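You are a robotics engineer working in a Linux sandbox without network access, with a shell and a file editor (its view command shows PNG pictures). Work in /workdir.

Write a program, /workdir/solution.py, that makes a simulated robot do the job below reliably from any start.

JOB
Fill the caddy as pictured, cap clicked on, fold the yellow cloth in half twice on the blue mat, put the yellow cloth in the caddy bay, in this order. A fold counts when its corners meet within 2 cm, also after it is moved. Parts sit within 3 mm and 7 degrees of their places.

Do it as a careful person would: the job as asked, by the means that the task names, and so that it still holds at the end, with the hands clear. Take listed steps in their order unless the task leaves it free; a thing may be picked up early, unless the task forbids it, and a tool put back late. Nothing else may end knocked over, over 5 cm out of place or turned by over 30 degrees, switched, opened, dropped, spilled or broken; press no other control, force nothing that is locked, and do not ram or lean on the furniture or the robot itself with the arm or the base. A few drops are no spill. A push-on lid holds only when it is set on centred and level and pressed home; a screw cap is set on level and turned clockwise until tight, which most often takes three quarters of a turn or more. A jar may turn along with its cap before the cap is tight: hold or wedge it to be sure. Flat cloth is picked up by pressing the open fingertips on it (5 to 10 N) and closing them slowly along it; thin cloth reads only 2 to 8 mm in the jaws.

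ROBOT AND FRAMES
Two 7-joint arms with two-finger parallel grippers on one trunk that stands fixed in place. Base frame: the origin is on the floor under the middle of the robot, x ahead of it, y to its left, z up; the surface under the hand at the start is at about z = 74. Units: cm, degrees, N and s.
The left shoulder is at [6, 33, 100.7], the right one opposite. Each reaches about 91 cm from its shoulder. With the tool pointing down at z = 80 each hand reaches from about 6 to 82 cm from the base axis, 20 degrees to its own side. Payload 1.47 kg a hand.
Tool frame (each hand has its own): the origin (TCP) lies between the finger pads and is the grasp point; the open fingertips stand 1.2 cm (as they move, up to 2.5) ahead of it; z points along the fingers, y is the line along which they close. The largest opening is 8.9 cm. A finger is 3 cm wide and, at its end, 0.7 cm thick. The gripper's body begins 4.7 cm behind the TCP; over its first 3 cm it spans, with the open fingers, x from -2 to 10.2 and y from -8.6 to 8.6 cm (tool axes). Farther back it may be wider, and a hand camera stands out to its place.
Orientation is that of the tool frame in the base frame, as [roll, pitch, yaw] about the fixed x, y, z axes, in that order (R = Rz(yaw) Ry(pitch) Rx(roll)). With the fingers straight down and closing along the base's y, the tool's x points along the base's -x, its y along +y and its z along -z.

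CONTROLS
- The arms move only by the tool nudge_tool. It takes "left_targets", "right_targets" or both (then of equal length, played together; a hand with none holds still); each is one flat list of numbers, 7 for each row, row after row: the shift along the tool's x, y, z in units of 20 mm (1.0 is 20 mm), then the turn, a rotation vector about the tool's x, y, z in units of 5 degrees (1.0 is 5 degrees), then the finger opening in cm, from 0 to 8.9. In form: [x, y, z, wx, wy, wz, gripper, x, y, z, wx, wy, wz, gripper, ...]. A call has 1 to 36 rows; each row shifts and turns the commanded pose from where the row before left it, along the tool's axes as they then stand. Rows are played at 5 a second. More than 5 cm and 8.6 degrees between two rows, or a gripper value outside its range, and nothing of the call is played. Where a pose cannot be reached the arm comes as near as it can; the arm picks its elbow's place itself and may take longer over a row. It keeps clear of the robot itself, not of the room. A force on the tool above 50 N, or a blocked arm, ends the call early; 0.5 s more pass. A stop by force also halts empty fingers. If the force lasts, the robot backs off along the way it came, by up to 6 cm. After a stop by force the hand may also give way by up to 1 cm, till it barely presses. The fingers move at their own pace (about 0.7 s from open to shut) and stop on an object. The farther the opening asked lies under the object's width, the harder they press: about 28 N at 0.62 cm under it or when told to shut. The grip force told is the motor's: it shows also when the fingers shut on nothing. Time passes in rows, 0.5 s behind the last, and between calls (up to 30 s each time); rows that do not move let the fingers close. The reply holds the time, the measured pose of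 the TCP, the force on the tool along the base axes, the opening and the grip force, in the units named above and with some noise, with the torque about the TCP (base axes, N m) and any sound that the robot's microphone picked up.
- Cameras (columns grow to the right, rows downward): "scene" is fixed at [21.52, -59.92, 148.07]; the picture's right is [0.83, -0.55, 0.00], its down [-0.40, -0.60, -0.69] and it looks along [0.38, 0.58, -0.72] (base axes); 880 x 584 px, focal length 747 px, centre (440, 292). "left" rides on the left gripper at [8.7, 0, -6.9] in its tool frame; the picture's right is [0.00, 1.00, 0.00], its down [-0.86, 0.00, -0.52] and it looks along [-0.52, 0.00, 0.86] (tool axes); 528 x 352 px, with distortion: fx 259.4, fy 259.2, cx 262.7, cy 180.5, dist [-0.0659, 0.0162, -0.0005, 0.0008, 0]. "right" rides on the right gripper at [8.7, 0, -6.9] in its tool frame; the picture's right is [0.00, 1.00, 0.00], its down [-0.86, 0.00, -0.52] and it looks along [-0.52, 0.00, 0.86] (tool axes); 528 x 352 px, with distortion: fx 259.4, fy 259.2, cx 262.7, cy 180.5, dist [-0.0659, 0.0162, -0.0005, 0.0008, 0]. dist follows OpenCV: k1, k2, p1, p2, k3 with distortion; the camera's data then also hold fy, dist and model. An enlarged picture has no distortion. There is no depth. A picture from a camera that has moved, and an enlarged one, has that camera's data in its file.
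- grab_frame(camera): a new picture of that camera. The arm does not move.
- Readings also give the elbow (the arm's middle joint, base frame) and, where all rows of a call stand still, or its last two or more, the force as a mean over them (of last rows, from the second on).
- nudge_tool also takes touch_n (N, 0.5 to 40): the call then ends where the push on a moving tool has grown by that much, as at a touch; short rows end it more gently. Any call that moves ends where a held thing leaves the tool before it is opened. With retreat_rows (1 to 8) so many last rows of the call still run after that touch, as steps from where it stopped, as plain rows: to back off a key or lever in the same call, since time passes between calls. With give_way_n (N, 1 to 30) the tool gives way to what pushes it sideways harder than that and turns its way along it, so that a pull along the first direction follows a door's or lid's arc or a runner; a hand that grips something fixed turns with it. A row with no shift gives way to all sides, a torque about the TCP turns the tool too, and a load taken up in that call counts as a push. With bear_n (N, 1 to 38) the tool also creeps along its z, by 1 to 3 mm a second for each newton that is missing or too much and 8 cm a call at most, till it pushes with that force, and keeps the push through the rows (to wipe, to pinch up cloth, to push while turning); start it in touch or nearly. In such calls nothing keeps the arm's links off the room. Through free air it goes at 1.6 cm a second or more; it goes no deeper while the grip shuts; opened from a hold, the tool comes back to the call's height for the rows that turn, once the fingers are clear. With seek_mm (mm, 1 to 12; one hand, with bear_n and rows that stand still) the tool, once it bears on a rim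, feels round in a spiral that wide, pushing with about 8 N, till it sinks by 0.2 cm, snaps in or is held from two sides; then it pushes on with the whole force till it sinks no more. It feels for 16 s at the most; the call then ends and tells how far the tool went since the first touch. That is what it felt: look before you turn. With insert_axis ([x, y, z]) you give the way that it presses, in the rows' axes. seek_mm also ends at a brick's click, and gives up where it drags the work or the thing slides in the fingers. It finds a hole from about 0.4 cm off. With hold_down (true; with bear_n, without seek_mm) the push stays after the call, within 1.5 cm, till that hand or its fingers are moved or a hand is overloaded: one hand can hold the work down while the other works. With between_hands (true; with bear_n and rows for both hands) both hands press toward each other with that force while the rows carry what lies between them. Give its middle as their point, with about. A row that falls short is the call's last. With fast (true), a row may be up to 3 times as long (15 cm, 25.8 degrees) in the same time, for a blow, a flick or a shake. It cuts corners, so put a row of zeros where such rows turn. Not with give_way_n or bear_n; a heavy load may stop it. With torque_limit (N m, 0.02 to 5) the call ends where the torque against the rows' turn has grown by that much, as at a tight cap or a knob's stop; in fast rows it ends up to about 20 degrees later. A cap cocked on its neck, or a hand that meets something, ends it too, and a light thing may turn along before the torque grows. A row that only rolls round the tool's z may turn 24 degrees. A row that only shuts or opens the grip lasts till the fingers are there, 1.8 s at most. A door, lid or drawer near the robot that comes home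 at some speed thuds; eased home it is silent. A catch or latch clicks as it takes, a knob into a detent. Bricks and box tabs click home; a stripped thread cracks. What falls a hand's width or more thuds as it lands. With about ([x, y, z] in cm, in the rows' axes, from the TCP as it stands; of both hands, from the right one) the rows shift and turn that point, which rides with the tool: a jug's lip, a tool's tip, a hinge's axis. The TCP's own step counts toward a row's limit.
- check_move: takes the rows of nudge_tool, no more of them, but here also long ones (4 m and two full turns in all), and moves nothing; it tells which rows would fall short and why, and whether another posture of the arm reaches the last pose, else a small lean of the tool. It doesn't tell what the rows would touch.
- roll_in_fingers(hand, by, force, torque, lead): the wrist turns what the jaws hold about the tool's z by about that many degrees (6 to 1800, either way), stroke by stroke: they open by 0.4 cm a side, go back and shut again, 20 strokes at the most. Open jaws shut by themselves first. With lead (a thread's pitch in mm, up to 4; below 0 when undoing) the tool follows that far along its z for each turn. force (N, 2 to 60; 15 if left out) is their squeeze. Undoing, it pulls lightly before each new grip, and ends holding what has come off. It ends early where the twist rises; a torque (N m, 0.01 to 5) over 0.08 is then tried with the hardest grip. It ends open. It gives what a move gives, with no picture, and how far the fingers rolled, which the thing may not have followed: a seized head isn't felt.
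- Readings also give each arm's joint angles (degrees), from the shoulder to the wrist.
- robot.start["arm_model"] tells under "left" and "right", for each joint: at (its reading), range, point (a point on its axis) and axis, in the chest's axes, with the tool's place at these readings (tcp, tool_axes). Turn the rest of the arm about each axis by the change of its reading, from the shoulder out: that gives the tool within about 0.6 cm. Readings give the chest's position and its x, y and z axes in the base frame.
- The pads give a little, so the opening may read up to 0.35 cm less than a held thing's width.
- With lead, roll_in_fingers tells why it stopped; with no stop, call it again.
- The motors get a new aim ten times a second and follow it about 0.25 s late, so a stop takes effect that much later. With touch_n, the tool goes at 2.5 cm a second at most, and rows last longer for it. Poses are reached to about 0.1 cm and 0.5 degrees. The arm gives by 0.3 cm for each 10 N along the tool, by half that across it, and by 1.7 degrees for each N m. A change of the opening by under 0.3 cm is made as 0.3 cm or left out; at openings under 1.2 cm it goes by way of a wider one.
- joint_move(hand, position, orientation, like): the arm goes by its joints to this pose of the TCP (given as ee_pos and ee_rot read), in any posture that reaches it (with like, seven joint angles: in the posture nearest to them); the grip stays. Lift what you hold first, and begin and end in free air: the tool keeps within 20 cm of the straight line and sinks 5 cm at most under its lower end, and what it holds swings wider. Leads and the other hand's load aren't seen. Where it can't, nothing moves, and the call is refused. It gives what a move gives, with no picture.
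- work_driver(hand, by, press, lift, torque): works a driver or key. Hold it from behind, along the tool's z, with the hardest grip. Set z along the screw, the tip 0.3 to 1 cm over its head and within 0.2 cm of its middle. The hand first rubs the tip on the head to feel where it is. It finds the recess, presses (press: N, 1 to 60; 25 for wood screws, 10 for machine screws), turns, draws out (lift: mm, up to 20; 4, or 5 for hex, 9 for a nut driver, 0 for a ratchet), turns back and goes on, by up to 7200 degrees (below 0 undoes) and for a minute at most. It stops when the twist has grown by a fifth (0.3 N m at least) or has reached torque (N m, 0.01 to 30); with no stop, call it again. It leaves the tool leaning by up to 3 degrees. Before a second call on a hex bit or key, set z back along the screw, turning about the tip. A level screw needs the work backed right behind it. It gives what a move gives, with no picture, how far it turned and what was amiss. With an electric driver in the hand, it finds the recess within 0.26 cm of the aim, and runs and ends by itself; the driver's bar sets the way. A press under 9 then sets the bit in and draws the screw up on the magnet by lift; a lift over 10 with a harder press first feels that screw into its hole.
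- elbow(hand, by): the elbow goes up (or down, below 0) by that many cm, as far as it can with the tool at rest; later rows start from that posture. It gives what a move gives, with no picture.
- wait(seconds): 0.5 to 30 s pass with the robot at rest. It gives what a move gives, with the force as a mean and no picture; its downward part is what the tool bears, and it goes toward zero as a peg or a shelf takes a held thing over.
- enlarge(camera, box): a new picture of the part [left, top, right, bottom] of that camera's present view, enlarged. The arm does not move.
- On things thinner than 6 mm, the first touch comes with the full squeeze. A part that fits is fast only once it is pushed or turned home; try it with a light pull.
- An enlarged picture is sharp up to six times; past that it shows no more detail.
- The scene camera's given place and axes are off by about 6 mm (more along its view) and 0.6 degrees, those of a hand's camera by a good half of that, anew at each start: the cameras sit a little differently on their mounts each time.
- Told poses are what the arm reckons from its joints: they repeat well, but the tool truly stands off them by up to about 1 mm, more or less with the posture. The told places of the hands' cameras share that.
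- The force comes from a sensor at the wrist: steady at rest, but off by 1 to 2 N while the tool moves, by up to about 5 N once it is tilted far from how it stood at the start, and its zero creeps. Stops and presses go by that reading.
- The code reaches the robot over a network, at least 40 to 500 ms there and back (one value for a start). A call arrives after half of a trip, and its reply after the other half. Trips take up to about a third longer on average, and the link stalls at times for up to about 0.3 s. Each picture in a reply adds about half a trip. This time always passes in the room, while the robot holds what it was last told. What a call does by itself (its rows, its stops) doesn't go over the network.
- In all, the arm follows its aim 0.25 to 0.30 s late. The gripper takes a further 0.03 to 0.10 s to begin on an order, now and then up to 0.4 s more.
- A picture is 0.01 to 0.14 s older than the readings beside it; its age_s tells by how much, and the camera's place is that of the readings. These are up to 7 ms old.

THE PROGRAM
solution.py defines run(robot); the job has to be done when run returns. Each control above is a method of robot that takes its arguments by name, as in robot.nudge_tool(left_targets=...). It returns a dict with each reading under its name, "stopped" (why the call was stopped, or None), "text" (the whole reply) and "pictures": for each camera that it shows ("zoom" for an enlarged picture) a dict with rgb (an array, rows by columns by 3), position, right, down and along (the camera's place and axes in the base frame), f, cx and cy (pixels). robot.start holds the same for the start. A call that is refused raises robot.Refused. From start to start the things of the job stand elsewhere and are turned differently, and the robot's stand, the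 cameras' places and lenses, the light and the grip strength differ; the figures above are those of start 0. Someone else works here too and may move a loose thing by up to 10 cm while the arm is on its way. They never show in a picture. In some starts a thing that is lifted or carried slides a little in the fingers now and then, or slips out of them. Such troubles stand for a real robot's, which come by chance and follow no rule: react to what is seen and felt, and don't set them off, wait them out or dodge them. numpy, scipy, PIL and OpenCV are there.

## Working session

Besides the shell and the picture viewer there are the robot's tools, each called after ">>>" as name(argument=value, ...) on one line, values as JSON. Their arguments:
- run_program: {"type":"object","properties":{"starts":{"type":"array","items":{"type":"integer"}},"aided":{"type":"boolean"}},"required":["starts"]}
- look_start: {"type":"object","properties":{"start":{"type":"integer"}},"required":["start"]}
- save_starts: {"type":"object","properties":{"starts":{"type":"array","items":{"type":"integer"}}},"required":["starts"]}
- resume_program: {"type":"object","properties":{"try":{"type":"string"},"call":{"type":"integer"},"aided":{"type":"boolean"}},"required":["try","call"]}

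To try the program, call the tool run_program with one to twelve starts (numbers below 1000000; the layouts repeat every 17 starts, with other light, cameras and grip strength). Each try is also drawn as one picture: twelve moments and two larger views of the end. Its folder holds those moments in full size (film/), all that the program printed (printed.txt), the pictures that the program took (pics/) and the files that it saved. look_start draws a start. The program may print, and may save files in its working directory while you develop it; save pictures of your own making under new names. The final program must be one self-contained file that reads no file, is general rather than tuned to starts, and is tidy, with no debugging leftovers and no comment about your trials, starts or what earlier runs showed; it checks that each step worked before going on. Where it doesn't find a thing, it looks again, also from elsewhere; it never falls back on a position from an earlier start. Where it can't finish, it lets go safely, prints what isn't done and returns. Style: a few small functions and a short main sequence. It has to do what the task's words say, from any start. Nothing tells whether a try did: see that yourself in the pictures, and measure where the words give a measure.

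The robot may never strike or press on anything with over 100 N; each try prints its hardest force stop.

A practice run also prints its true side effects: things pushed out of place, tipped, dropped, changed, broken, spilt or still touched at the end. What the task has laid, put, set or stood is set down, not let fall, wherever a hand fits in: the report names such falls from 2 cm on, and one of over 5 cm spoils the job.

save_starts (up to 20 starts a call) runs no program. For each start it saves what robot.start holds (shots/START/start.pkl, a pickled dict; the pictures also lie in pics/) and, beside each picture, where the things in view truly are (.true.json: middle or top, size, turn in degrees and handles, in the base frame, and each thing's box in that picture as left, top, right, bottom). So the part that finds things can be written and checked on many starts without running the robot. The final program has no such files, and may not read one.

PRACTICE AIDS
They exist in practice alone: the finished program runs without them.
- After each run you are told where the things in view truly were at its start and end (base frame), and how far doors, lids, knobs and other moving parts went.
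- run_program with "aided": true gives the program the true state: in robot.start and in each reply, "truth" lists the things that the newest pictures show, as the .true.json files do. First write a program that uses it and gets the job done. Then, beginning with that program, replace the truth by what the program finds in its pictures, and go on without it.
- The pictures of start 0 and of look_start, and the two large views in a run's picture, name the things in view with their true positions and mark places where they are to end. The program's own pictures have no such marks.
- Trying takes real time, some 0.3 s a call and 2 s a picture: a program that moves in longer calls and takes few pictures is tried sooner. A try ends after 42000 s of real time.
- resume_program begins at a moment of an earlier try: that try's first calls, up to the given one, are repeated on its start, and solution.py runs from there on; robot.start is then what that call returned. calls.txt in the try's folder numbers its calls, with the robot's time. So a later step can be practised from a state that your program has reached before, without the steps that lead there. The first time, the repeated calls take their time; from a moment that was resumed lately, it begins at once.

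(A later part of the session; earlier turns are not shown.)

```bash
cd /workdir; ls; ls src dev; wc -l src/*.py; cat src/a_core.py
```

```text
__pycache__
dev
montage.py
pics
runs
shots
solution.py
src
start0
tmp
dev:
b.sh
data.py
dbg.py
dry.py
e1.py
e10.py
e11.py
e12.py
e13.py
e14.py
e15.py
e16.py
e17.py
e18.py
e19.py
e2.py
e20.py
e3.py
e4.py
e5.py
e6.py
e7.py
e8.py
e9.py
f2.py
kin.py
last.sh
lastn.sh
lib0.py
lib1.py
lib2.py
lib3.py
lib4.py
lib5.py
m1.py
m2.py
m3.py
m4.py
mk.sh
mock.py
mon.py
old_b_find.txt
old_c_fill.txt
old_d_cloth.txt
old_d_cloth2.txt
old_d_cloth3.txt
pairs.py
pairs2.py
pairs3.py
seq.py
t_drop.py
t_lie.py
t_loc.py
t_plan.py
t_turn.py
t_wide.py
tab.py
v.py
vis.py
x.sh
x0.py
x1.py
x2.py

src:
a_core.py
b_find.py
c_fill.py
d_cloth.py
  283 src/a_core.py
  263 src/b_find.py
  404 src/c_fill.py
  325 src/d_cloth.py
 1275 total
"""Fill the cleaning caddy, fold the yellow cloth twice on the blue mat and lay it in the caddy's bay.

Units are cm, degrees and N, in the base frame.  A hand's attitude is a yaw (where its camera side
points) and a lean (a level vector, in degrees, toward which the fingertips swing out).
"""
import re
from collections import namedtuple
from itertools import product

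import cv2
import numpy as np
from scipy.ndimage import gaussian_filter1d, minimum_filter1d
from scipy.optimize import least_squares
from scipy.spatial.transform import Rotation

TABLE = 74.0
HANDS = ("left", "right")
SHOULDER = {"left": np.array([6, 33, 100.7]), "right": np.array([6, -33, 100.7])}
WRIST_BACK, WRIST_REACH = 24, 68.5
OPEN, GIVE = 8.9, 0.042
CARRY = TABLE + 19
PARK = {"left": np.array([35, 46, 104.0]), "right": np.array([42, -24, 104.0])}
CAMERA, CLEAR_SIGHT = np.array([8.7, 0, -6.9]), np.array([-0.33, 0, 0.944])
UPRIGHT = np.zeros(2)
AHEAD, LEFT, UP = np.array([1.0, 0]), np.array([0, 1.0]), np.array([0, 0, 1.0])


class Stuck(Exception):
    """A step could not be finished."""


class Upset(Exception):
    """A move was cut short by a knock, a slip or the arm's reach."""


# ---------------------------------------------------------------- geometry

def at(xy, z):
    return np.array([xy[0], xy[1], z], float)


def at_level(vectors):
    return np.c_[vectors, np.zeros(len(vectors))]


def length(v):
    return np.linalg.norm(v, axis=-1)


def unit(v):
    return v / np.maximum(length(v), 1e-9)[..., None]


def angle(v):
    return np.degrees(np.arctan2(v[1], v[0]))


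def heading(degrees):
    return np.stack([np.cos(np.radians(degrees)), np.sin(np.radians(degrees))], -1)


def wrap(degrees):
    return (degrees + 180) % 360 - 180


def across(v):
    """The level vector turned a quarter turn to the left."""
    return np.stack([-v[..., 1], v[..., 0]], -1)


def placed(points, pose):
    """Points given in a frame that stands at pose (x, y, yaw), in the base frame."""
    out = np.array(points, float)
    ahead = heading(pose[2])
    out[..., :2] = pose[:2] + out[..., :1] * ahead + out[..., 1:2] * across(ahead)
    return out


def seen_from(pose, points):
    """The x and y of these points in a frame that stands at pose."""
    ahead = heading(pose[2])
    return (points[..., :2] - pose[:2]) @ np.stack([ahead, across(ahead)], -1)


def tool_axes(yaw, lean):
    swing = Rotation.from_rotvec([lean[1], -lean[0], 0], degrees=True)
    return (swing * Rotation.from_euler("xyz", [180, 0, yaw], degrees=True)).as_matrix()


def attitude(axes):
    """The yaw and lean of these tool axes."""
    lean = unit(axes[:2, 2]) * np.degrees(np.arccos(np.clip(-axes[2, 2], -1, 1)))
    return -angle((tool_axes(0, lean).T @ axes)[:, 0]), lean


def fingertip(opening):
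    """How far the fingertips stand ahead of the TCP."""
    return 5.5 * np.sqrt(1 - ((opening / 2 - 0.9) / 5.5) ** 2) - 3


def reaches(hand, point, lean):
    wrist = point - WRIST_BACK * tool_axes(0, lean)[:, 2] - SHOULDER[hand]
    return length(wrist) <= WRIST_REACH


def lean_to_reach(hand, point, axis=None, lean=UPRIGHT):
    """This lean with the least added (along axis, else away from the shoulder) that brings the point within reach."""
    outward = unit(point[:2] - SHOULDER[hand][:2])
    axis = outward if axis is None else axis * np.sign(axis @ outward)
    return lean + axis * next((tilt for tilt in range(40) if reaches(hand, point, lean + axis * tilt)), 40)


# ---------------------------------------------------------------- pictures

class Shot:
    """A picture with its camera; mount (3 shifts, 3 turns) corrects the camera's told place, cast its colours."""

    def __init__(self, picture, mount, cast=1):
        self.picture, self.cast = picture, cast
        self.rgb = np.ascontiguousarray(picture["rgb"], np.float32)
        self.remount(mount)

    def remount(self, mount):
        axes = np.array([self.picture[name] for name in ("right", "down", "along")], float)
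        self.eye = np.array(self.picture["position"], float) + mount[:3] @ axes
        self.axes = Rotation.from_rotvec(mount[3:], degrees=True).as_matrix() @ axes

    def pixel(self, points):
        seen = (points - self.eye) @ self.axes.T
        x, y = np.moveaxis(np.clip(seen[..., :2] / np.maximum(seen[..., 2:], 0.1), -1.6, 1.6), -1, 0)
        k1, k2, p1, p2, k3 = self.picture.get("dist", [0] * 5)
        r2 = x * x + y * y
        gain = 1 + r2 * (k1 + r2 * (k2 + r2 * k3))
        x, y = (x * gain + 2 * p1 * x * y + p2 * (r2 + 2 * x * x),
                y * gain + 2 * p2 * x * y + p1 * (r2 + 2 * y * y))
        f = self.picture["f"]
        return np.stack([self.picture["cx"] + f * x, self.picture["cy"] + self.picture.get("fy", f) * y], -1)

    def colour(self, points):
        """The colours at these points; black outside the picture."""
        pixels = self.pixel(points).astype(np.float32).reshape(-1, 2)
        padded = np.resize(pixels, (len(pixels) // 1000 + 1, 1000, 2))
        colours = cv2.remap(self.rgb, padded, None, cv2.INTER_LINEAR).reshape(-1, 3)
        return colours[:len(pixels)].reshape(points.shape) / self.cast


def grid(centre, half, step, z):
    """Points on a level square, indexed by x, then y."""
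    offsets = np.arange(-half, half + step / 2, step)
    x, y = np.meshgrid(centre[0] + offsets, centre[1] + offsets, indexing="ij")
    return np.stack([x, y, np.full_like(x, z)], -1)


def has_colour(rgb, hue, spread, saturation):
    hsv = cv2.cvtColor(np.ascontiguousarray(rgb, np.float32).reshape(-1, 1, 3), cv2.COLOR_RGB2HSV).reshape(rgb.shape)
    return (abs(wrap(hsv[..., 0] - hue)) < spread) & (hsv[..., 1] > saturation) & (hsv[..., 2] > 30)


# ---------------------------------------------------------------- arms

class Arms:
    """Moves the hands through waypoints: dicts with any of p, xy, z, yaw, lean and grip."""

    FIELDS = {"p": slice(0, 3), "xy": slice(0, 2), "z": 2, "yaw": 3, "lean": slice(4, 6), "grip": 6}

    def __init__(self, robot):
        self.robot, self.reply = robot, robot.start
        self.grip = {hand: min(self.width(hand), OPEN) for hand in HANDS}
        self.mount, self.cast = {hand: np.zeros(6) for hand in HANDS}, {hand: 1 for hand in HANDS}
        self.aimed, self.clicked = {}, False

    def position(self, hand):
        return np.array(self.reply[hand + "_ee_pos"], float)

    def width(self, hand):
        return self.reply[hand + "_gripper_width"]

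    def force(self, hand):
        return np.array(self.reply[hand + "_wrist_force"], float)

    def state(self, hand):
        """x, y, z, yaw, lean (2) and grip that the next row starts from."""
        if hand in self.aimed:
            return self.aimed[hand].copy()
        yaw, lean = attitude(Rotation.from_euler("xyz", self.reply[hand + "_ee_rot"], degrees=True).as_matrix())
        wound = self.reply[hand + "_joint angles"][6] * (1 if hand == "left" else -1)
        wound += angle(self.position(hand) - SHOULDER[hand])
        return np.r_[self.position(hand), wound + wrap(yaw - wound), lean, self.grip[hand]]

    def _path(self, ways, step):
        now = {hand: self.state(hand) for hand in ways}
        path = {hand: [] for hand in ways}
        for waypoints in zip(*ways.values()):
            goal = {hand: now[hand].copy() for hand in ways}
            for hand, waypoint in zip(ways, waypoints):
                for name, value in waypoint.items():
                    goal[hand][self.FIELDS[name]] = value
            gaps = [goal[hand] - now[hand] for hand in ways]
            count = int(max(max(length(gap[:3]) / step, length(gap[3:6]) / 7) for gap in gaps)) + 1
            for hand in ways:
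                states = np.linspace(now[hand], goal[hand], count + 1)[1:]
                states[:, 6] = goal[hand][6]
                path[hand] += list(states)
            now = goal
        return path

    def _rows(self, hand, states):
        rows, before = [], self.state(hand)
        for state in states:
            axes = tool_axes(before[3], before[4:6])
            turn = Rotation.from_matrix(axes.T @ tool_axes(state[3], state[4:6])).as_rotvec(degrees=True)
            rows += [*(state[:3] - before[:3]) @ axes / 2, *turn / 5, state[6]]
            before = state
        return [float(number) for number in rows]

    def move(self, ways, step=4.5, **options):
        """Plays the hands' waypoints together; False if a touch that was asked for ended the move."""
        path = self._path(ways, step)
        for first in range(0, len(next(iter(path.values()))), 36):
            piece = {hand: states[first:first + 36] for hand, states in path.items()}
            rows = {hand + "_targets": self._rows(hand, states) for hand, states in piece.items()}
            self.reply = self.robot.nudge_tool(**rows, **options)
            self.clicked |= re.search("heard:.*(snap|click)", self.reply["text"]) is not None
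            for hand, states in piece.items():
                self.grip[hand], self.aimed[hand] = states[-1][6], states[-1]
                pressing = length(self.force(hand)) > 4 and length(self.position(hand) - states[-1][:3]) < 3
                if self.reply["stopped"] or "bear_n" in options or not pressing:
                    del self.aimed[hand]
                if "bear_n" in options and not self.reply["stopped"]:
                    self.aimed[hand] = self.state(hand) - np.eye(7)[2] * GIVE * options["bear_n"]
            if self.reply["stopped"]:
                if "seek_mm" in options or "touch_n" in options and "as much as was asked" in self.reply["stopped"]:
                    return False
                raise Upset(self.reply["stopped"])
            if "out of reach" in self.reply["text"] and any(length(self.position(hand) - piece[hand][-1][:3]) > 3 for hand in piece):
                raise Upset("a hand fell short")
        return True

    def go(self, hand, *waypoints, **options):
        return self.move({hand: waypoints}, **options)

    def can(self, ways):
        """Whether the hands would get through these waypoints."""
        rows = {hand + "_targets": self._rows(hand, states) for hand, states in self._path(ways, 4.5).items()}
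        return "fall short" not in self.robot.check_move(**rows)["text"]

    def unwind(self, hand, point, yaw):
        """Goes to the point with the elbow up and the wrist in the middle of its range."""
        side = 1 if hand == "left" else -1
        swing = -side * float(angle(point - SHOULDER[hand]))
        self.aimed.pop(hand, None)
        self.reply = self.robot.joint_move(hand=hand, position=[float(v) for v in point], orientation=[180, 0, yaw],
                                           like=[swing, 0, 0, 115, 0, 65, swing + side * yaw])

    def look(self, hand):
        return Shot(self.robot.grab_frame(camera=hand)["pictures"][hand], self.mount[hand], self.cast[hand])

    def look_at(self, hand, xy, distance=44, yaw=0):
        """A picture from that far off, with xy in the middle of what the fingers leave free."""
        for tilt in range(45):
            lean = heading(yaw) * 15 + unit(xy - SHOULDER[hand][:2]) * tilt
            point = at(xy, TABLE) - tool_axes(yaw, lean) @ (CAMERA + distance * CLEAR_SIGHT)
            if reaches(hand, point, lean):
                break
        self.rise(hand)
        self.go(hand, dict(p=point, yaw=yaw, lean=lean, grip=OPEN))
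        return self.look(hand)

    def above(self, hand, z):
        """The waypoint over the hand's place, at least this high."""
        point = at(self.position(hand), max(self.position(hand)[2], z))
        return dict(p=point, lean=lean_to_reach(hand, point, lean=self.state(hand)[4:6]))

    def rise(self, hand):
        if self.position(hand)[2] < CARRY - 1:
            self.go(hand, self.above(hand, CARRY))

    def park(self, hand):
        self.rise(hand)
        if length(self.position(hand) - PARK[hand]) > 1:
            self.go(hand, dict(p=PARK[hand], yaw=0, lean=UPRIGHT, grip=OPEN))
            if abs(self.reply[hand + "_joint angles"][2]) > 15:
                self.unwind(hand, PARK[hand], 0)
```

```bash
cd /workdir; cat src/d_cloth.py
```

```text
# ---------------------------------------------------------------- spreading and folding the cloth

SIDE, LAYER = 29.5, 0.13
Pinch = namedtuple("Pinch", "spot yaw lean")
Grip = namedtuple("Grip", "y yaw splay")
OVERHANG, FLAP = 2.4, 1.7


def see_cloth(bench, near, hand="right", z=MAT_TOP + 0.1, distance=46):
    """The cloth's outline, from a picture that has it in the middle; looks elsewhere if it isn't near."""
    arms = bench.arms
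    arms.park("left" if hand == "right" else "right")
    for elsewhere in ((0, 18), (0, -8), (-5, -25), (5, 25)):
        shot = arms.look_at(hand, near, distance)
        cloth = Cloth(shot, near, z)
        print("  SEE", cloth.middle, "area %.0f w %.2f d %.2f full %.3f turn %.1f" % (cloth.area, cloth.width, cloth.depth, cloth.fullness, angle(cloth.ahead)), own(arms), arms.reply["time"], time.strftime("%H:%M"))
        if cloth.area > 80 and length(cloth.middle - near) < 9:
            return cloth
        near = cloth.middle if cloth.area > 20 else bench.mat + elsewhere
    raise Stuck("the cloth was not found")


def work_place(bench):
    """The near right corner of the square in which the cloth is spread: in reach, and clear of the caddy."""
    near = max(bench.mat[0] - 19, 32)
    x, y, z = bench.obstacles().T
    beside = (x < near + 30) & (z > TABLE + 1) & (y < bench.mat[1]) & (x < bench.mat[0] + 18)
    room = np.where(x > near + 21, 2.5, np.where(z > TABLE + 5, 6.5, 3))
    return np.array([near, np.max(y + room, where=beside, initial=max(bench.mat[1] - 17.5, -8))])


def pinch_at(hand, spot, yaw, lean=UPRIGHT):
    """A pinch that is in reach; it leans only along its ridge, so that both fingertips bear alike."""
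    return Pinch(spot, yaw, lean_to_reach(hand, at(spot, MAT_TOP + 5), heading(yaw), lean))


def press_on_cloth(arms, pinches, opening=4, force=7, height=LAYER):
    """Sets the open fingertips of each hand on the cloth and presses; leaning ones bear with a corner."""
    ways = {}
    for hand in set(HANDS) - set(pinches):
        arms.park(hand)
    for hand, (spot, yaw, lean) in pinches.items():
        axes = tool_axes(yaw, lean)
        middle = spot + unit(lean) * min(length(lean) / 8, 1)
        point = at(middle, MAT_TOP + height + 0.1 + 1.5 * abs(axes[2, 0])) - axes[:, 2] * fingertip(opening - 1)
        ways[hand] = [dict(p=point + (0, 0, 8), yaw=yaw, lean=lean, grip=opening),
                      dict(p=point + (0, 0, 0.9)), dict(p=point)]
    arms.move(ways)
    arms.move({hand: [{}] * 4 for hand in pinches}, bear_n=force)


def check_hold(arms, hands, layers=2):
    if min(arms.width(hand) for hand in hands) < (layers - 1) * LAYER:
        raise Upset("the cloth is not in the fingers")


def pinch_up(arms, pinches):
    """Pinches a ridge of cloth with each hand and lifts it a little."""
    press_on_cloth(arms, pinches)
    arms.move({hand: [dict(grip=0)] for hand in pinches})
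    print("  pinched", W(arms, pinches), [arms.state(hand)[3:6] for hand in pinches], own(arms))
    arms.move({hand: [dict(z=arms.position(hand)[2] + 1.5), {}] for hand in pinches}, step=1)
    print("  freed", W(arms, pinches))
    check_hold(arms, pinches)


def release(arms, shift):
    arms.move({hand: [dict(grip=2), dict(p=arms.position(hand) + at(shift, 1), grip=4), arms.above(hand, TABLE + 10)]
               for hand in HANDS}, step=3)


def carry_between(arms, middle, span, stops, yaws=(90, 90), **options):
    """Takes both hands, span apart, through stops: how far ahead of the middle, how high and how turned."""
    ways = {}
    for hand, side, yaw in zip(HANDS, (0.5, -0.5), yaws):
        ways[hand] = []
        for x, z, turn in stops:
            point = placed([x, side * span, TABLE + z], np.r_[middle, turn])
            lean = lean_to_reach(hand, point, None if turn else AHEAD)
            ways[hand].append(dict(p=point - at(lean, 0) * 0.045, yaw=yaw + turn, lean=lean))
    arms.move(ways, **options)
    check_hold(arms, HANDS)


def lift_both(arms, height):
    arms.move({hand: [arms.above(hand, arms.position(hand)[2] + height)] for hand in HANDS}, step=2.5)


def drag_corner(bench, cloth):
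    """Slides the heap's nearest free corner over the mat, which draws an edge out of the heap."""
    spot, along = cloth.grip_at(cloth.corner(-135), 1)
    spot = spot - along * PARAM.get("dragshift", 0.6)
    print("DRAG", spot, angle(along), work_place(bench))
    press_on_cloth(bench.arms, {"left": pinch_at("left", spot, angle(along))})
    bench.arms.go("left", dict(xy=work_place(bench) + (4, 3.5), yaw=25, lean=UPRIGHT), step=2.5, bear_n=6)
    bench.arms.rise("left")


def corner_pinch(hand, cloth, corner, way, toward_left):
    """A pinch along the edge that leaves this corner, or, if that is out of reach, along the corner's other edge."""
    spot, along = cloth.grip_at(corner, way)
    pinch = pinch_at(hand, spot, angle(along * toward_left))
    spot, along = cloth.grip_at(corner, -way)
    other = pinch_at(hand, spot, pinch.yaw - 90 + (angle(along) - pinch.yaw) % 180 - 90)
    return (other, 0) if length(pinch.lean) > max(length(other.lean), 12) else (pinch, 90)


def spread(bench, cloth, facing_degrees):
    """Lifts the cloth by the edge that faces this way, pulls that taut and lays it out away from the robot."""
    arms, middle = bench.arms, work_place(bench) + (0, SIDE / 2)
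    right, left = sorted(((cloth.corner(facing_degrees - way * 45), way) for way in (1, -1)), key=lambda end: cloth.ring[end[0]] @ (0.6, 1))
    pinches, yaws = zip(corner_pinch("left", cloth, *left, -1), corner_pinch("right", cloth, *right, 1))
    span = length(pinches[0].spot - pinches[1].spot)
    print("SPREAD", facing_degrees, pinches, yaws, span)
    pinch_up(arms, dict(zip(HANDS, pinches)))
    lift_both(arms, 5)
    carry_between(arms, middle, min(span, 25), [(3, 31, 0)], yaws, step=3.5)
    carry_between(arms, middle, SIDE, [(3, 31, 0)], yaws, step=0.4, touch_n=1.5)
    span = arms.position("left")[1] - arms.position("right")[1] - 0.8
    print("  taut", span, own(arms))
    carry_between(arms, middle, min(span, SIDE - 2), [(-3, 28.5, 0), (20, 13, 0), (24.5, 3.8, 0)], yaws, step=2.5)
    release(arms, AHEAD)


def fold_once(bench, cloth):
    """Pinches up the middles of both side edges, so that the halves hang together, and lays them down to the left."""
    arms, pinches = bench.arms, {}
    for hand, way in zip(HANDS, (-1, 1)):
        corner = cloth.corner(angle(cloth.ahead) - way * 135)
        forward = unit(cloth.walk(corner, way * SIDE / 2) - cloth.walk(corner, way * 1))
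        spot = cloth.ring[corner] + forward * (SIDE / 2 - 0.45) + way * across(forward) * 1.5
        pinches[hand] = pinch_at(hand, spot, angle(across(forward)))
    print("FOLD1", pinches)
    arms.park("right")
    pinch_up(arms, pinches)
    span = length(arms.position("left") - arms.position("right")) + 0.6
    middle = np.array([bench.edge + 1.8 + SIDE / 2, max(work_place(bench)[1], 0) + SIDE / 2 + 1])
    lift_both(arms, 12.5)
    carry_between(arms, middle, span, [(3, 19, turn) for turn in range(0, -91, -15)], step=2.5)
    carry_between(arms, middle, span, [(17.5, 17.5, -90), (17.5, 17, -90)], step=2)
    print("  hangs", own(arms), arms.reply["left_joint angles"], arms.reply["right_joint angles"])
    carry_between(arms, middle, span, [(16.5, 16.2, -90), (13, 15.0, -90)], step=1.5)
    print("  brush", own(arms))
    carry_between(arms, middle, span, [(9, 12.5, -90), (4, 8, -90), (0, 3.4, -90)], step=2)
    print("  laid", W(arms), [arms.state(hand)[:6] for hand in HANDS], own(arms))
    release(arms, 0.8 * LEFT)


def slide(arms, cloth, layers, *stops):
    """Presses on the folded cloth and slides it through stops: where its middle goes and how far it has turned."""
    force = PARAM.get("slide", 4)
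    press_on_cloth(arms, {"left": pinch_at("left", cloth.middle, angle(cloth.ahead) + 90)}, 6.5, force, layers * LAYER)
    offset = arms.state("left")[:2] - cloth.middle
    print("SLIDE", cloth.middle, stops, arms.state("left")[:6], own(arms))
    arms.go("left", *[dict(xy=middle + offset, yaw=90 + turn) for middle, turn in stops], {}, step=1, bear_n=force)
    arms.rise("left")


def slide_to_edge(bench, cloth, layers, y):
    """Slides the cloth till its near end hangs out over the table's edge."""
    near = cloth.side(-AHEAD)[0]
    slide(bench.arms, cloth, layers, (np.array([bench.edge - OVERHANG - 0.3 + length(cloth.middle - near), y]), 0))


def by_fingertip(point, yaw, splay, tilt, opening=0):
    """The waypoint that brings the lower fingertip to this point; the hand leans by splay to the left, then by tilt ahead."""
    axes = tool_axes(0, AHEAD * tilt) @ tool_axes(0, UPRIGHT).T @ tool_axes(yaw, LEFT * splay)
    upward = axes[:, 1] * np.sign(axes[2, 1])
    yaw, lean = attitude(axes)
    return dict(p=point + upward * opening / 2 - axes[:, 2] * fingertip(opening), yaw=yaw, lean=lean, grip=opening)


def under_edge(edge, grip, tilt):
    """Waypoints that bring one finger down in front of the table and up under the cloth that hangs over its edge."""
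    sine, cosine = heading(tilt)[::-1]
    opening = min(4.3 / sine, OPEN)
    deep = 1.1 - opening * sine
    under = min(min(2.2, (-1.2 - deep) / cosine) * sine - 1.9, -0.55)
    stops = [(-4, 9, opening), (-4, deep, opening), (under, deep, opening), (under, -0.7, opening)]
    stops += [(-0.4, 0.6, gap) for gap in np.linspace(opening, 1.8, 6)]
    return [by_fingertip(np.array([edge + x, grip.y, TABLE + z]), grip.yaw, grip.splay, tilt, gap) for x, z, gap in stops]


def take_at_edge(bench, grips, layers):
    """Grips all layers of the cloth where it hangs over the table's edge, with the hands as flat as the robot's body allows."""
    arms = bench.arms
    for hand, grip in grips.items():
        arms.rise(hand)
        arms.go(hand, by_fingertip(np.array([bench.edge + 3, grip.y - grip.splay / 3, CARRY - 2]), grip.yaw, grip.splay, 10, 6))
    for tilt in range(45, 19, -5):
        ways = {hand: under_edge(bench.edge, grip, tilt) for hand, grip in grips.items()}
        if arms.can(ways):
            break
    print("EDGE", grips, tilt, own(arms))
    arms.move({hand: way[:2] for hand, way in ways.items()}, step=3)
    if PARAM.get("zoom"): arms.robot.grab_frame(camera=hand)
    arms.move({hand: [*way[2:], {}] for hand, way in ways.items()}, step=0.8)
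    print("  under", [arms.force(hand) for hand in grips], own(arms))
    if PARAM.get("zoom"): arms.robot.grab_frame(camera=hand)
    arms.move({hand: [dict(grip=0)] for hand in grips})
    print("  gripped", W(arms, grips), own(arms))
    arms.move({hand: [dict(p=arms.position(hand) + (2, 0, 3)), {}] for hand in grips}, step=1.5)
    print("  freed", W(arms, grips), own(arms))
    if not PARAM.get("lax"): check_hold(arms, grips, layers)


def slip_out(arms, hands, outward):
    """Opens the hands and draws their outer fingers out from under the cloth's edge."""
    arms.move({hand: [dict(p=arms.position(hand) + at(outward * 0.7, 0.25) * gap, grip=gap) for gap in (1.3, 1.8, 2.3)] + [{}]
               for hand in hands}, step=0.6)
    arms.move({hand: [arms.above(hand, TABLE + 12)] for hand in hands}, step=2.5)


def over_strip(grips, x, z, tilt):
    """The waypoints with the fingertips at this x and height, tilted at least so far ahead and in reach."""
    for tilt in range(tilt, 41):
        ways = {hand: by_fingertip(np.array([x, grip.y, TABLE + z]), grip.yaw, grip.splay, tilt) for hand, grip in grips.items()}
        if all(reaches(hand, way["p"] + (1, 0, 0), way["lean"]) for hand, way in ways.items()):
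            break
    return ways


def fold_again(bench, cloth):
    """Slides the strip's near end out over the table's edge, takes it there and lays it on the far end."""
    arms, y = bench.arms, cloth.middle[1]
    slide_to_edge(bench, cloth, 2, y)
    if PARAM.get("zoom"): see_cloth(bench, np.array([bench.edge + 14, y]))
    hand = "left" if bench.edge > 37 else "right"
    grips = {hand: Grip(y - PARAM.get("off", 1.5), 90, 0)}
    if PARAM.get("two"): grips = {"left": Grip(y + 5.7, 90, -9), "right": Grip(y - 5.7, -90, 9)}
    for other in HANDS:
        if other not in grips: arms.park(other)
    take_at_edge(bench, grips, 2)
    h = PARAM.get("h", 5)
    stops = [(4, 4, 20), (12, h, 0), (19, min(h, 6), -5), (cloth.depth - OVERHANG - FLAP - 2, 3, -10), (cloth.depth - OVERHANG - FLAP, 1.2, -20)]
    path = [over_strip(grips, bench.edge + x, z, tilt) for x, z, tilt in stops]
    for part in (path[:2], path[2:3], path[3:]):
        arms.move({hand: [ways[hand] for ways in part] for hand in grips}, step=1.5)
        print("  placed", W(arms, grips), [arms.state(hand)[:6] for hand in grips], own(arms))
        if PARAM.get("zoom"): arms.robot.grab_frame(camera=hand)
    slip_out(arms, grips, AHEAD)
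    return np.array([bench.edge + 20, y])


def hang_at(point, yaw, inward, tilt=0):
    """The waypoint for the right hand's shut fingertips; they lean at least so far inward."""
    axis = inward if inward @ unit(point[:2] - SHOULDER["right"][:2]) > 0.5 else None
    lean = lean_to_reach("right", point + (0, 0, 2.4), axis, inward * tilt)
    return dict(p=point - tool_axes(yaw, lean)[:, 2] * fingertip(0), yaw=yaw, lean=lean)


def turn_open_side(bench, cloth):
    """Turns the twice folded cloth on the mat so that its open side faces the robot."""
    middle = np.array([bench.edge + 12, cloth.middle[1] + 2])
    slide(bench.arms, cloth, 4, (middle, 0), (middle, -90))
    return middle


def lay_in_bay(bench, cloth):
    """Takes the twice folded cloth by its open near side, close to its corners, and draws it down into the bay."""
    arms, hanging, setback = bench.arms, SIDE / 2 - FLAP, PARAM.get("setback", 2.5)
    slide_to_edge(bench, cloth, 4, cloth.middle[1])
    y = cloth.middle[1] - setback
    arms.park("left")
    if PARAM.get("zoom"): see_cloth(bench, np.array([bench.edge + 9, y]), distance=34)
    take_at_edge(bench, {"right": Grip(y, 90, 0)}, 4)
    arms.go("right", *[hang_at(np.array([bench.edge + x, y, TABLE + z]), 90, AHEAD, tilt)
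                       for x, z, tilt in ((4, 7, 25), (6, 12, 10), (7, hanging + 15, 0))], step=2)
    print("  hanging", W(arms, ["right"]), own(arms))
    bay = on_caddy([0, BAY, FLOOR], bench.caddy)
    outward = angle(bay - SHOULDER["right"])
    facing = min(bench.caddy[2] + np.array([0, 90, 180]), key=lambda facing: abs(wrap(facing - outward)))
    facing = outward + wrap(facing - outward)
    yaw = min((facing - 90, facing + 90), key=lambda yaw: abs(yaw - outward - 20) + 60 * np.cos(np.radians(yaw - bench.caddy[2] - 90)))
    inward = heading(facing)

    def point(along, z):
        return bay + at(inward * along - heading(yaw) * setback, z)

    arms.go("right", hang_at(point(5.5, hanging + 14), yaw, inward), hang_at(point(5.5, hanging + 3), yaw, inward), {}, {}, step=3)
    print("  over", W(arms, ["right"]), arms.state("right")[:6], own(arms))
    if PARAM.get("zoom"): arms.robot.grab_frame(camera="right"); arms.robot.grab_frame(camera="scene")
    arms.go("right", hang_at(point(6.5, hanging + 0.5), yaw, inward), hang_at(point(7 - 0.75 * hanging, 0.6 * hanging), yaw, inward, 12),
            hang_at(point(7.4 - hanging, 1.4), yaw, inward, 22), step=1.5)
    print("  laid", W(arms, ["right"]), arms.state("right")[:6], own(arms))
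    slip_out(arms, ["right"], -inward)


def let_cloth_go(arms):
    """After a mishap: lowers what the hands still hold and opens them."""
    for hand in HANDS:
        if 0.1 < arms.width(hand) < 1.5 and arms.position(hand)[2] > TABLE + 8:
            arms.move({hand: [dict(p=at(arms.position(hand)[:2] + (8, 0), TABLE + 6))] for hand in HANDS if arms.width(hand) < 1.5}, step=2.5)
            break
    arms.move({hand: [dict(z=arms.position(hand)[2] + 0.5), dict(grip=4), arms.above(hand, TABLE + 12)] for hand in HANDS}, step=3)


def is_flat(cloth):
    return cloth.is_rectangle((28.6, 30.4), (24.6, 30.4), 0.96)


def is_strip(cloth):
    return cloth.is_rectangle((14.0, 15.6), (27.3, 30.8), 0.94)


def fold_cloth(bench):
    """Spreads the cloth on the mat and folds it twice, going by what each look shows."""
    cloth = see_cloth(bench, bench.mat + (0, 25), "left")
    drag_corner(bench, cloth)
    facing, folds, near = -60, 0, work_place(bench) + (11, SIDE / 2)
    for _ in range(PARAM.get("rounds", 7)):
        cloth = see_cloth(bench, near)
        try:
            if is_flat(cloth):
                fold_once(bench, cloth)
                return see_cloth(bench, np.array([bench.edge + 17.5, max(near[1] - 6, 8)]))
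            else:
                spread(bench, cloth, 90 if facing == 180 and cloth.width < min(cloth.depth - 2, 25) else facing)
                folds, facing = 0, 180
        except Upset as upset:
            print("UPSET", upset)
            let_cloth_go(bench.arms)
    raise Stuck("the cloth is not folded")
```

```bash
cd /workdir; cat src/b_find.py
```

```text
# ---------------------------------------------------------------- finding the caddy, the mat and the parts

# bands: (bottom, top, radius, top face in sight, has the part's colour); socket: place in the row of rings
Part = namedtuple("Part", "name radius height holds colour bands socket ring")
POT = Part("putty pot", 2.35, 4.2, [5.2], (132, 35, 0.2), [(3.35, 4.2, 2.35, True, True)], 6.59, 2.54)
SWAB = Part("swab tube", 1.3, 8.0, [6.3, 8], (26, 9, 0.45),
            [(7.0, 8.0, 1.3, True, True), (3.0, 5.9, 1.2, False, True)], 1.28, 1.48)
BRUSH = Part("dust brush", 1.05, 8.8, [5.6, 7.4, 9], (354, 27, 0.36),
             [(0.15, 5.2, 0.85, False, True), (6.2, 8.2, 1.05, True, False)], -2.615, 1.13)
SPRAY = Part("screen spray", 1.7, 10.6, [6.8, 8.4], (200, 11, 0.2),
             [(0.15, 2.7, 1.67, False, True), (7.3, 7.8, 1.67, True, True)], -7.12, 1.94)
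CAP = Part("spray cap", 1.3, 2.8, [3.3], (223, 12, 0.2), [(0.1, 2.7, 1.3, True, True)], -7.12, None)
Sighting = namedtuple("Sighting", "score foot axis")
SURE, LIKELY = 1.08, 0.9
WIDE, SNUG = 1.8, 0.7
SOCKETED = (POT, SWAB, BRUSH, SPRAY)
SOCKET_ROW, DIVIDER, BAY = 9.59, 6.13, -3.5
RIM = np.array([9.65, 13.14])
FLOOR, RING_TOP, RIM_TOP = TABLE + 0.4, TABLE + 2.36, TABLE + 2.6
MAT_HALF, MAT_TOP = np.array([19.0, 20.5]), TABLE + 0.1
RACK = np.array([9, -48.5])
MAT_BLUE = (215, 14, 0.35)


def best_of(scored):
    return max(scored, key=lambda one: one.score)


def caddy_lines():
    """Points on the bright top edges of the caddy (rings, rim, divider) and the level normals there."""
    points, normals = [], []
    for part in SOCKETED:
        for normal in heading(np.arange(0, 360, 20 / part.ring)):
            points.append(at((part.socket, SOCKET_ROW) + normal * part.ring, RING_TOP))
            normals.append(normal)
    for y in (RIM[1], DIVIDER, -RIM[1]):
        for x in np.arange(-8.5, 8.6, 0.5):
            points.append((x, y, RIM_TOP))
            normals.append(LEFT)
    for x in (RIM[0], -RIM[0]):
        for y in np.arange(-12, 12.1, 0.5):
            points.append((x, y, RIM_TOP))
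            normals.append(AHEAD)
    return np.array(points), at_level(normals)


CADDY_POINTS, CADDY_NORMALS = caddy_lines()


def on_caddy(points, pose):
    """Caddy points in the base frame; pose is x, y, yaw and two slopes, for it may rest on the mat's edge."""
    points = np.array(points, float)
    points[..., 2] += (points[..., :2] @ pose[3:] + abs(pose[3:]) @ RIM) / 100
    return placed(points, pose)


def match_caddy(shots, near, half, yaws):
    """The caddy's rough pose: where its edges best cover the pictures' thin bright lines."""
    step, size = 0.2, 85
    plan = grid(near, half + size * step, step, RIM_TOP)
    greys = [np.log(shot.colour(plan).min(-1) + 20) for shot in shots]
    lines = sum(np.minimum(cv2.morphologyEx(grey, cv2.MORPH_TOPHAT, np.ones((5, 5), np.uint8)), 0.2) for grey in greys)
    lines = cv2.GaussianBlur(lines, (0, 0), 1) - cv2.GaussianBlur(lines, (0, 0), 4)
    best = (-np.inf, None)
    for yaw in yaws:
        cells = np.rint(placed(CADDY_POINTS, np.array([0, 0, yaw]))[:, :2] / step).astype(int) + size
        stencil = np.zeros((2 * size + 1,) * 2, np.float32)
        stencil[tuple(cells.T)] = 1
        _, score, _, (j, i) = cv2.minMaxLoc(cv2.matchTemplate(lines, stencil, cv2.TM_CCORR))
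        best = max(best, (score, (*plan[i + size, j + size, :2], yaw, 0, 0)))
    return np.array(best[1])


def trace_caddy(shot, pose, span):
    """Which of the caddy's edge points have a bright line within span of them, and its pixels."""
    offsets = np.arange(-span - 0.16, span + 0.17, 0.02)
    normals = placed(CADDY_NORMALS, np.array([0, 0, pose[2]]))
    probes = on_caddy(CADDY_POINTS, pose)[:, None] + normals[:, None] * offsets[:, None]
    grey = shot.colour(probes).min(-1)
    slope = np.gradient(np.log(grey + 20), axis=1) / 0.02
    rise, fall = slope[:, :-16], -slope[:, 16:]
    best = (np.minimum(rise, fall) + 0.3 * (rise + fall)).argmax(1)
    rows = np.arange(len(best))
    seen = (np.minimum(rise, fall)[rows, best] > 0.25) & (grey.min(1) > 0) & (grey[rows, best + 8] > 70)
    return seen, shot.pixel(probes[rows, best + 8])[seen]


def edge_errors(shot, pose, seen, pixels):
    """How far (cm) the traced pixels lie beside the caddy's edges."""
    points = on_caddy(CADDY_POINTS[seen], pose)
    normals = placed(CADDY_NORMALS[seen], np.array([0, 0, pose[2]]))
    here = shot.pixel(points)
    square = across(shot.pixel(points + 0.1 * np.cross(normals, [0, 0, 1])) - here)
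    scale = ((shot.pixel(points + 0.1 * normals) - here) * square).sum(1)
    return 0.1 * ((pixels - here) * square).sum(1) / np.where(scale == 0, 1, scale)


def fit_caddy(shots, pose, mount=None):
    """Refines the pose and, if given, the camera's mount; also tells the share of edge points that agree."""
    def errors(values):
        if mount is not None:
            for shot in shots:
                shot.remount(values[5:])
        return np.concatenate([(values[3:5] - pose[3:]) * stiffness, values[5:] * 0.2]
                              + [edge_errors(shot, values[:5], *trace) for shot, trace in zip(shots, traces)])

    stiffness = 1 if mount is None else 0.1
    values, traces = np.r_[pose, [] if mount is None else mount], []
    for span in (0.9, 0.6, 0.3, 0.2):
        traces = [trace_caddy(shot, values[:5], span) for shot in shots]
        if sum(seen.sum() for seen, _ in traces) < 30:
            return values, 0
        values = least_squares(errors, values, loss="cauchy", f_scale=span / 5).x
    return values, (abs(errors(values)) < 0.08).sum() / len(CADDY_POINTS) / len(shots)


def follow_caddy(shot, last):
    """The caddy's pose in this picture, given where it stood last, or None."""
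    rough = match_caddy([shot], last, 13, last[2] + np.arange(-42, 43, 3.0))
    pose, share = fit_caddy([shot], np.r_[rough[:3], last[3:]])
    return pose if share > 0.25 else None


def socket_of(part, caddy):
    return on_caddy([part.socket, SOCKET_ROW, FLOOR], caddy)


def find_mat(shots):
    """The middle of the mat, which lies square to the robot, or None."""
    step = 0.25
    plan = grid((60, 10), 50, step, TABLE + 0.1)
    blue = np.zeros(plan.shape[:2], bool)
    for shot in shots:
        blue |= has_colour(shot.colour(plan), *MAT_BLUE)
    size = np.rint(2 * MAT_HALF / step).astype(int)
    stencil = np.pad(np.ones(size, np.float32), 6, constant_values=-1)
    _, score, _, (j, i) = cv2.minMaxLoc(cv2.matchTemplate(blue.astype(np.float32), stencil, cv2.TM_CCORR))
    return plan[i + 6, j + 6, :2] + MAT_HALF - step / 2 if score > 0.5 * size.prod() else None


def find_edge(shot, mat):
    """The x of the table's front edge: where its bright top ends in front of the mat."""
    plan = grid(mat - (22, 12), 6, 0.05, TABLE)[40:-65]
    grey = np.log(shot.colour(plan).mean(-1) + 20)
    return plan[3 + np.median(grey[6:] - grey[:-6], axis=1).argmax(), 0, 0]


def model_of(part, hidden, lying):
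    """Short lines on the part's edges, the end (1: top, -1: foot) each belongs to, and points in its colour; x is toward the camera."""
    lines, coloured, near = [], [], at_level(heading(np.linspace(-70, 70, 9)))
    for bottom, top, radius, lid, tinted in part.bands:
        bottom = max(bottom, hidden)
        lines += [(n * radius + UP * z, np.cross(UP, n), end) for z, end in ((bottom, -(bottom < 0.2)), (top, lid)) for n in near]
        lines += [(n * radius + UP * z, UP, 0) for n in at_level([LEFT, -LEFT])
                  for z in np.arange(0.3 if lying and len(part.bands) == 1 else bottom + 0.25, top, 0.5)]
        if tinted:
            coloured += [n * radius * 0.9 + UP * z for n in near[1::2] for z in np.linspace(bottom, top, 5)[1:-1]]
            coloured += [at(n * radius * 0.8, top) for n in heading(np.arange(-120, 121, 30)) if lid and not lying]
    return *map(np.array, zip(*lines)), np.array(coloured)


def part_frames(shot, feet, axes):
    sides = unit(np.cross(axes, shot.eye - feet))
    return np.stack([np.cross(sides, axes), sides, axes], 1)


def edge_steps(shot, feet, axes, model, margin):
    """How much the colour changes across each edge of the model; an end that faces the camera shows its far rim."""
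    points, directions, ends, _ = model
    frames, facing = part_frames(shot, feet, axes), np.sign(((shot.eye - feet) * axes).sum(1))
    mirror = np.where((ends == facing[:, None])[..., None], (-1, 1, 1), 1)
    points = feet[:, None] + points * mirror @ frames
    aside = margin * unit(np.cross(directions * mirror @ frames, points - shot.eye))
    return length(np.log(shot.colour(points + aside) + 20) - np.log(shot.colour(points - aside) + 20))


def match_part(shots, part, feet, axes, hidden=0):
    """Of these poses for the part, the one that best fits all the pictures, refined; its lowest cm may be hidden."""
    feet, axes = (values.reshape(-1, 3) for values in np.broadcast_arrays(feet, axes))
    model = model_of(part, hidden, lying=axes[0, 2] == 0)
    share = np.mean([has_colour(shot.colour(feet[:, None] + model[3] @ part_frames(shot, feet, axes)), *part.colour)
                     for shot in shots], (0, 2))
    if share.max() <= 0.4:
        return Sighting(0, feet[0], axes[0])
    feet, axes, share = (values[share > max(0.4, share.max() - 0.3)] for values in (feet, axes, share))

    def scores(feet, axes, margin):
        return np.minimum([edge_steps(shot, feet, axes, model, margin) / 0.4 for shot in shots], 1).mean((0, 2))

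    best = (scores(feet, axes, 0.25) + 0.3 * share).argmax()
    foot, axis, share = feet[best], axes[best], share[best]
    for half, step, margin in ((0.4, 0.08, 0.12), (0.12, 0.02, 0.06)):
        turns = axis if axis[2] else at_level(heading(angle(axis) + np.linspace(-20, 20, 7) * half))
        feet, axes = (values.reshape(-1, 3) for values in np.broadcast_arrays(grid(foot, half, step, foot[2])[..., None, :], turns))
        best = np.sqrt([edge_steps(shot, feet, axes, model, margin) for shot in shots]).mean((0, 2)).argmax()
        foot, axis = feet[best], axes[best]
    return Sighting(scores(foot[None], axis[None], 0.2)[0] + 0.3 * share, foot, axis)


def find_lying(shots, part, places):
    """How the part most likely lies on its side, with its first coloured band over one of these places."""
    places = places + UP * part.radius
    tinted = has_colour(shots[-1].colour(places + UP * 0.8 * part.radius), *part.colour)
    places = np.r_[places[:1], places[tinted][::1 + tinted.sum() // 3000]]
    axes = at_level(heading(np.arange(0, 360, 12)))
    return match_part(shots, part, places[:, None] - axes * sum(part.bands[0][:2]) / 2, axes)


# ---------------------------------------------------------------- finding the cloth

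class Cloth:
    """The cloth's outline, anticlockwise seen from above, as a picture shows it at height z."""

    STEP = 0.1

    def __init__(self, shot, near, z):
        plan = grid(near, 36, self.STEP, z)
        red, green, blue = np.moveaxis(shot.colour(plan), -1, 0)
        yellow = ((np.minimum(red, green) - blue) / (red + 15) > 0.4).astype(np.uint8)
        rings, _ = cv2.findContours(yellow, cv2.RETR_EXTERNAL, cv2.CHAIN_APPROX_NONE)
        ring = max(rings, key=cv2.contourArea, default=np.zeros((1, 1, 2), np.int32))
        self.area = cv2.contourArea(ring) * self.STEP ** 2
        ring = gaussian_filter1d(plan[ring[:, 0, 1], ring[:, 0, 0], :2], 1.5, axis=0, mode="wrap")
        way = np.cumsum(length(ring - np.roll(ring, 1, 0))) + 1e-6
        even = np.arange(0, way[-1], self.STEP)
        self.ring = np.stack([np.interp(even, way, values, period=way[-1]) for values in ring.T], -1)
        self.middle, sides, turn = cv2.minAreaRect(self.ring.astype(np.float32))
        self.middle = np.array(self.middle)
        self.ahead = heading((turn + 45) % 90 - 45)
        self.depth, self.width = np.ptp(self.ring @ self.ahead), np.ptp(self.ring @ across(self.ahead))
        self.fullness = self.area / max(np.prod(sides), 1)

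    def walk(self, index, distance):
        """The point that far along the outline."""
        return self.ring[(index + round(distance / self.STEP)) % len(self.ring)]

    def corner(self, degrees):
        """The index of the sharp corner that lies farthest in this direction."""
        index = np.arange(len(self.ring))
        bluntness = angle((self.walk(index, -2.5) - self.ring).T) - angle((self.walk(index, 2.5) - self.ring).T)
        bluntness %= 360
        sharp = (bluntness == minimum_filter1d(bluntness, 25, mode="wrap")) & (bluntness < 128)
        return (self.ring @ heading(degrees) + 100 * sharp).argmax()

    def grip_at(self, index, way):
        """Where to pinch the edge that leaves this corner (way 1: anticlockwise), and the edge's direction."""
        tip = self.ring[index]
        along, side = (unit(self.walk(index, sign * 3.5) - self.walk(index, sign * 0.4)) for sign in (way, -way))
        inward = way * across(along)
        skew = np.clip(side @ along / max(side @ inward, 0.1), -0.2, 0.5)
        return tip + inward * 2.35 + along * (PARAM.get("along", 1.0) + 2.35 * skew), along

    def side(self, outward):
        """The middle of the straight side that faces this way, and the direction from there into the cloth."""
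        band = self.ring[self.ring @ outward > (self.ring @ outward).max() - 2.5]
        first, last = (band[(band @ (outward + way * across(outward))).argmax()] for way in (-1, 1))
        return (first + last) / 2, across(unit(last - first))

    def is_rectangle(self, width, depth, fullness):
        """Whether width and depth lie in these ranges and the outline fills so much of its box."""
        return width[0] < self.width < width[1] and depth[0] < self.depth < depth[1] and self.fullness > fullness
```

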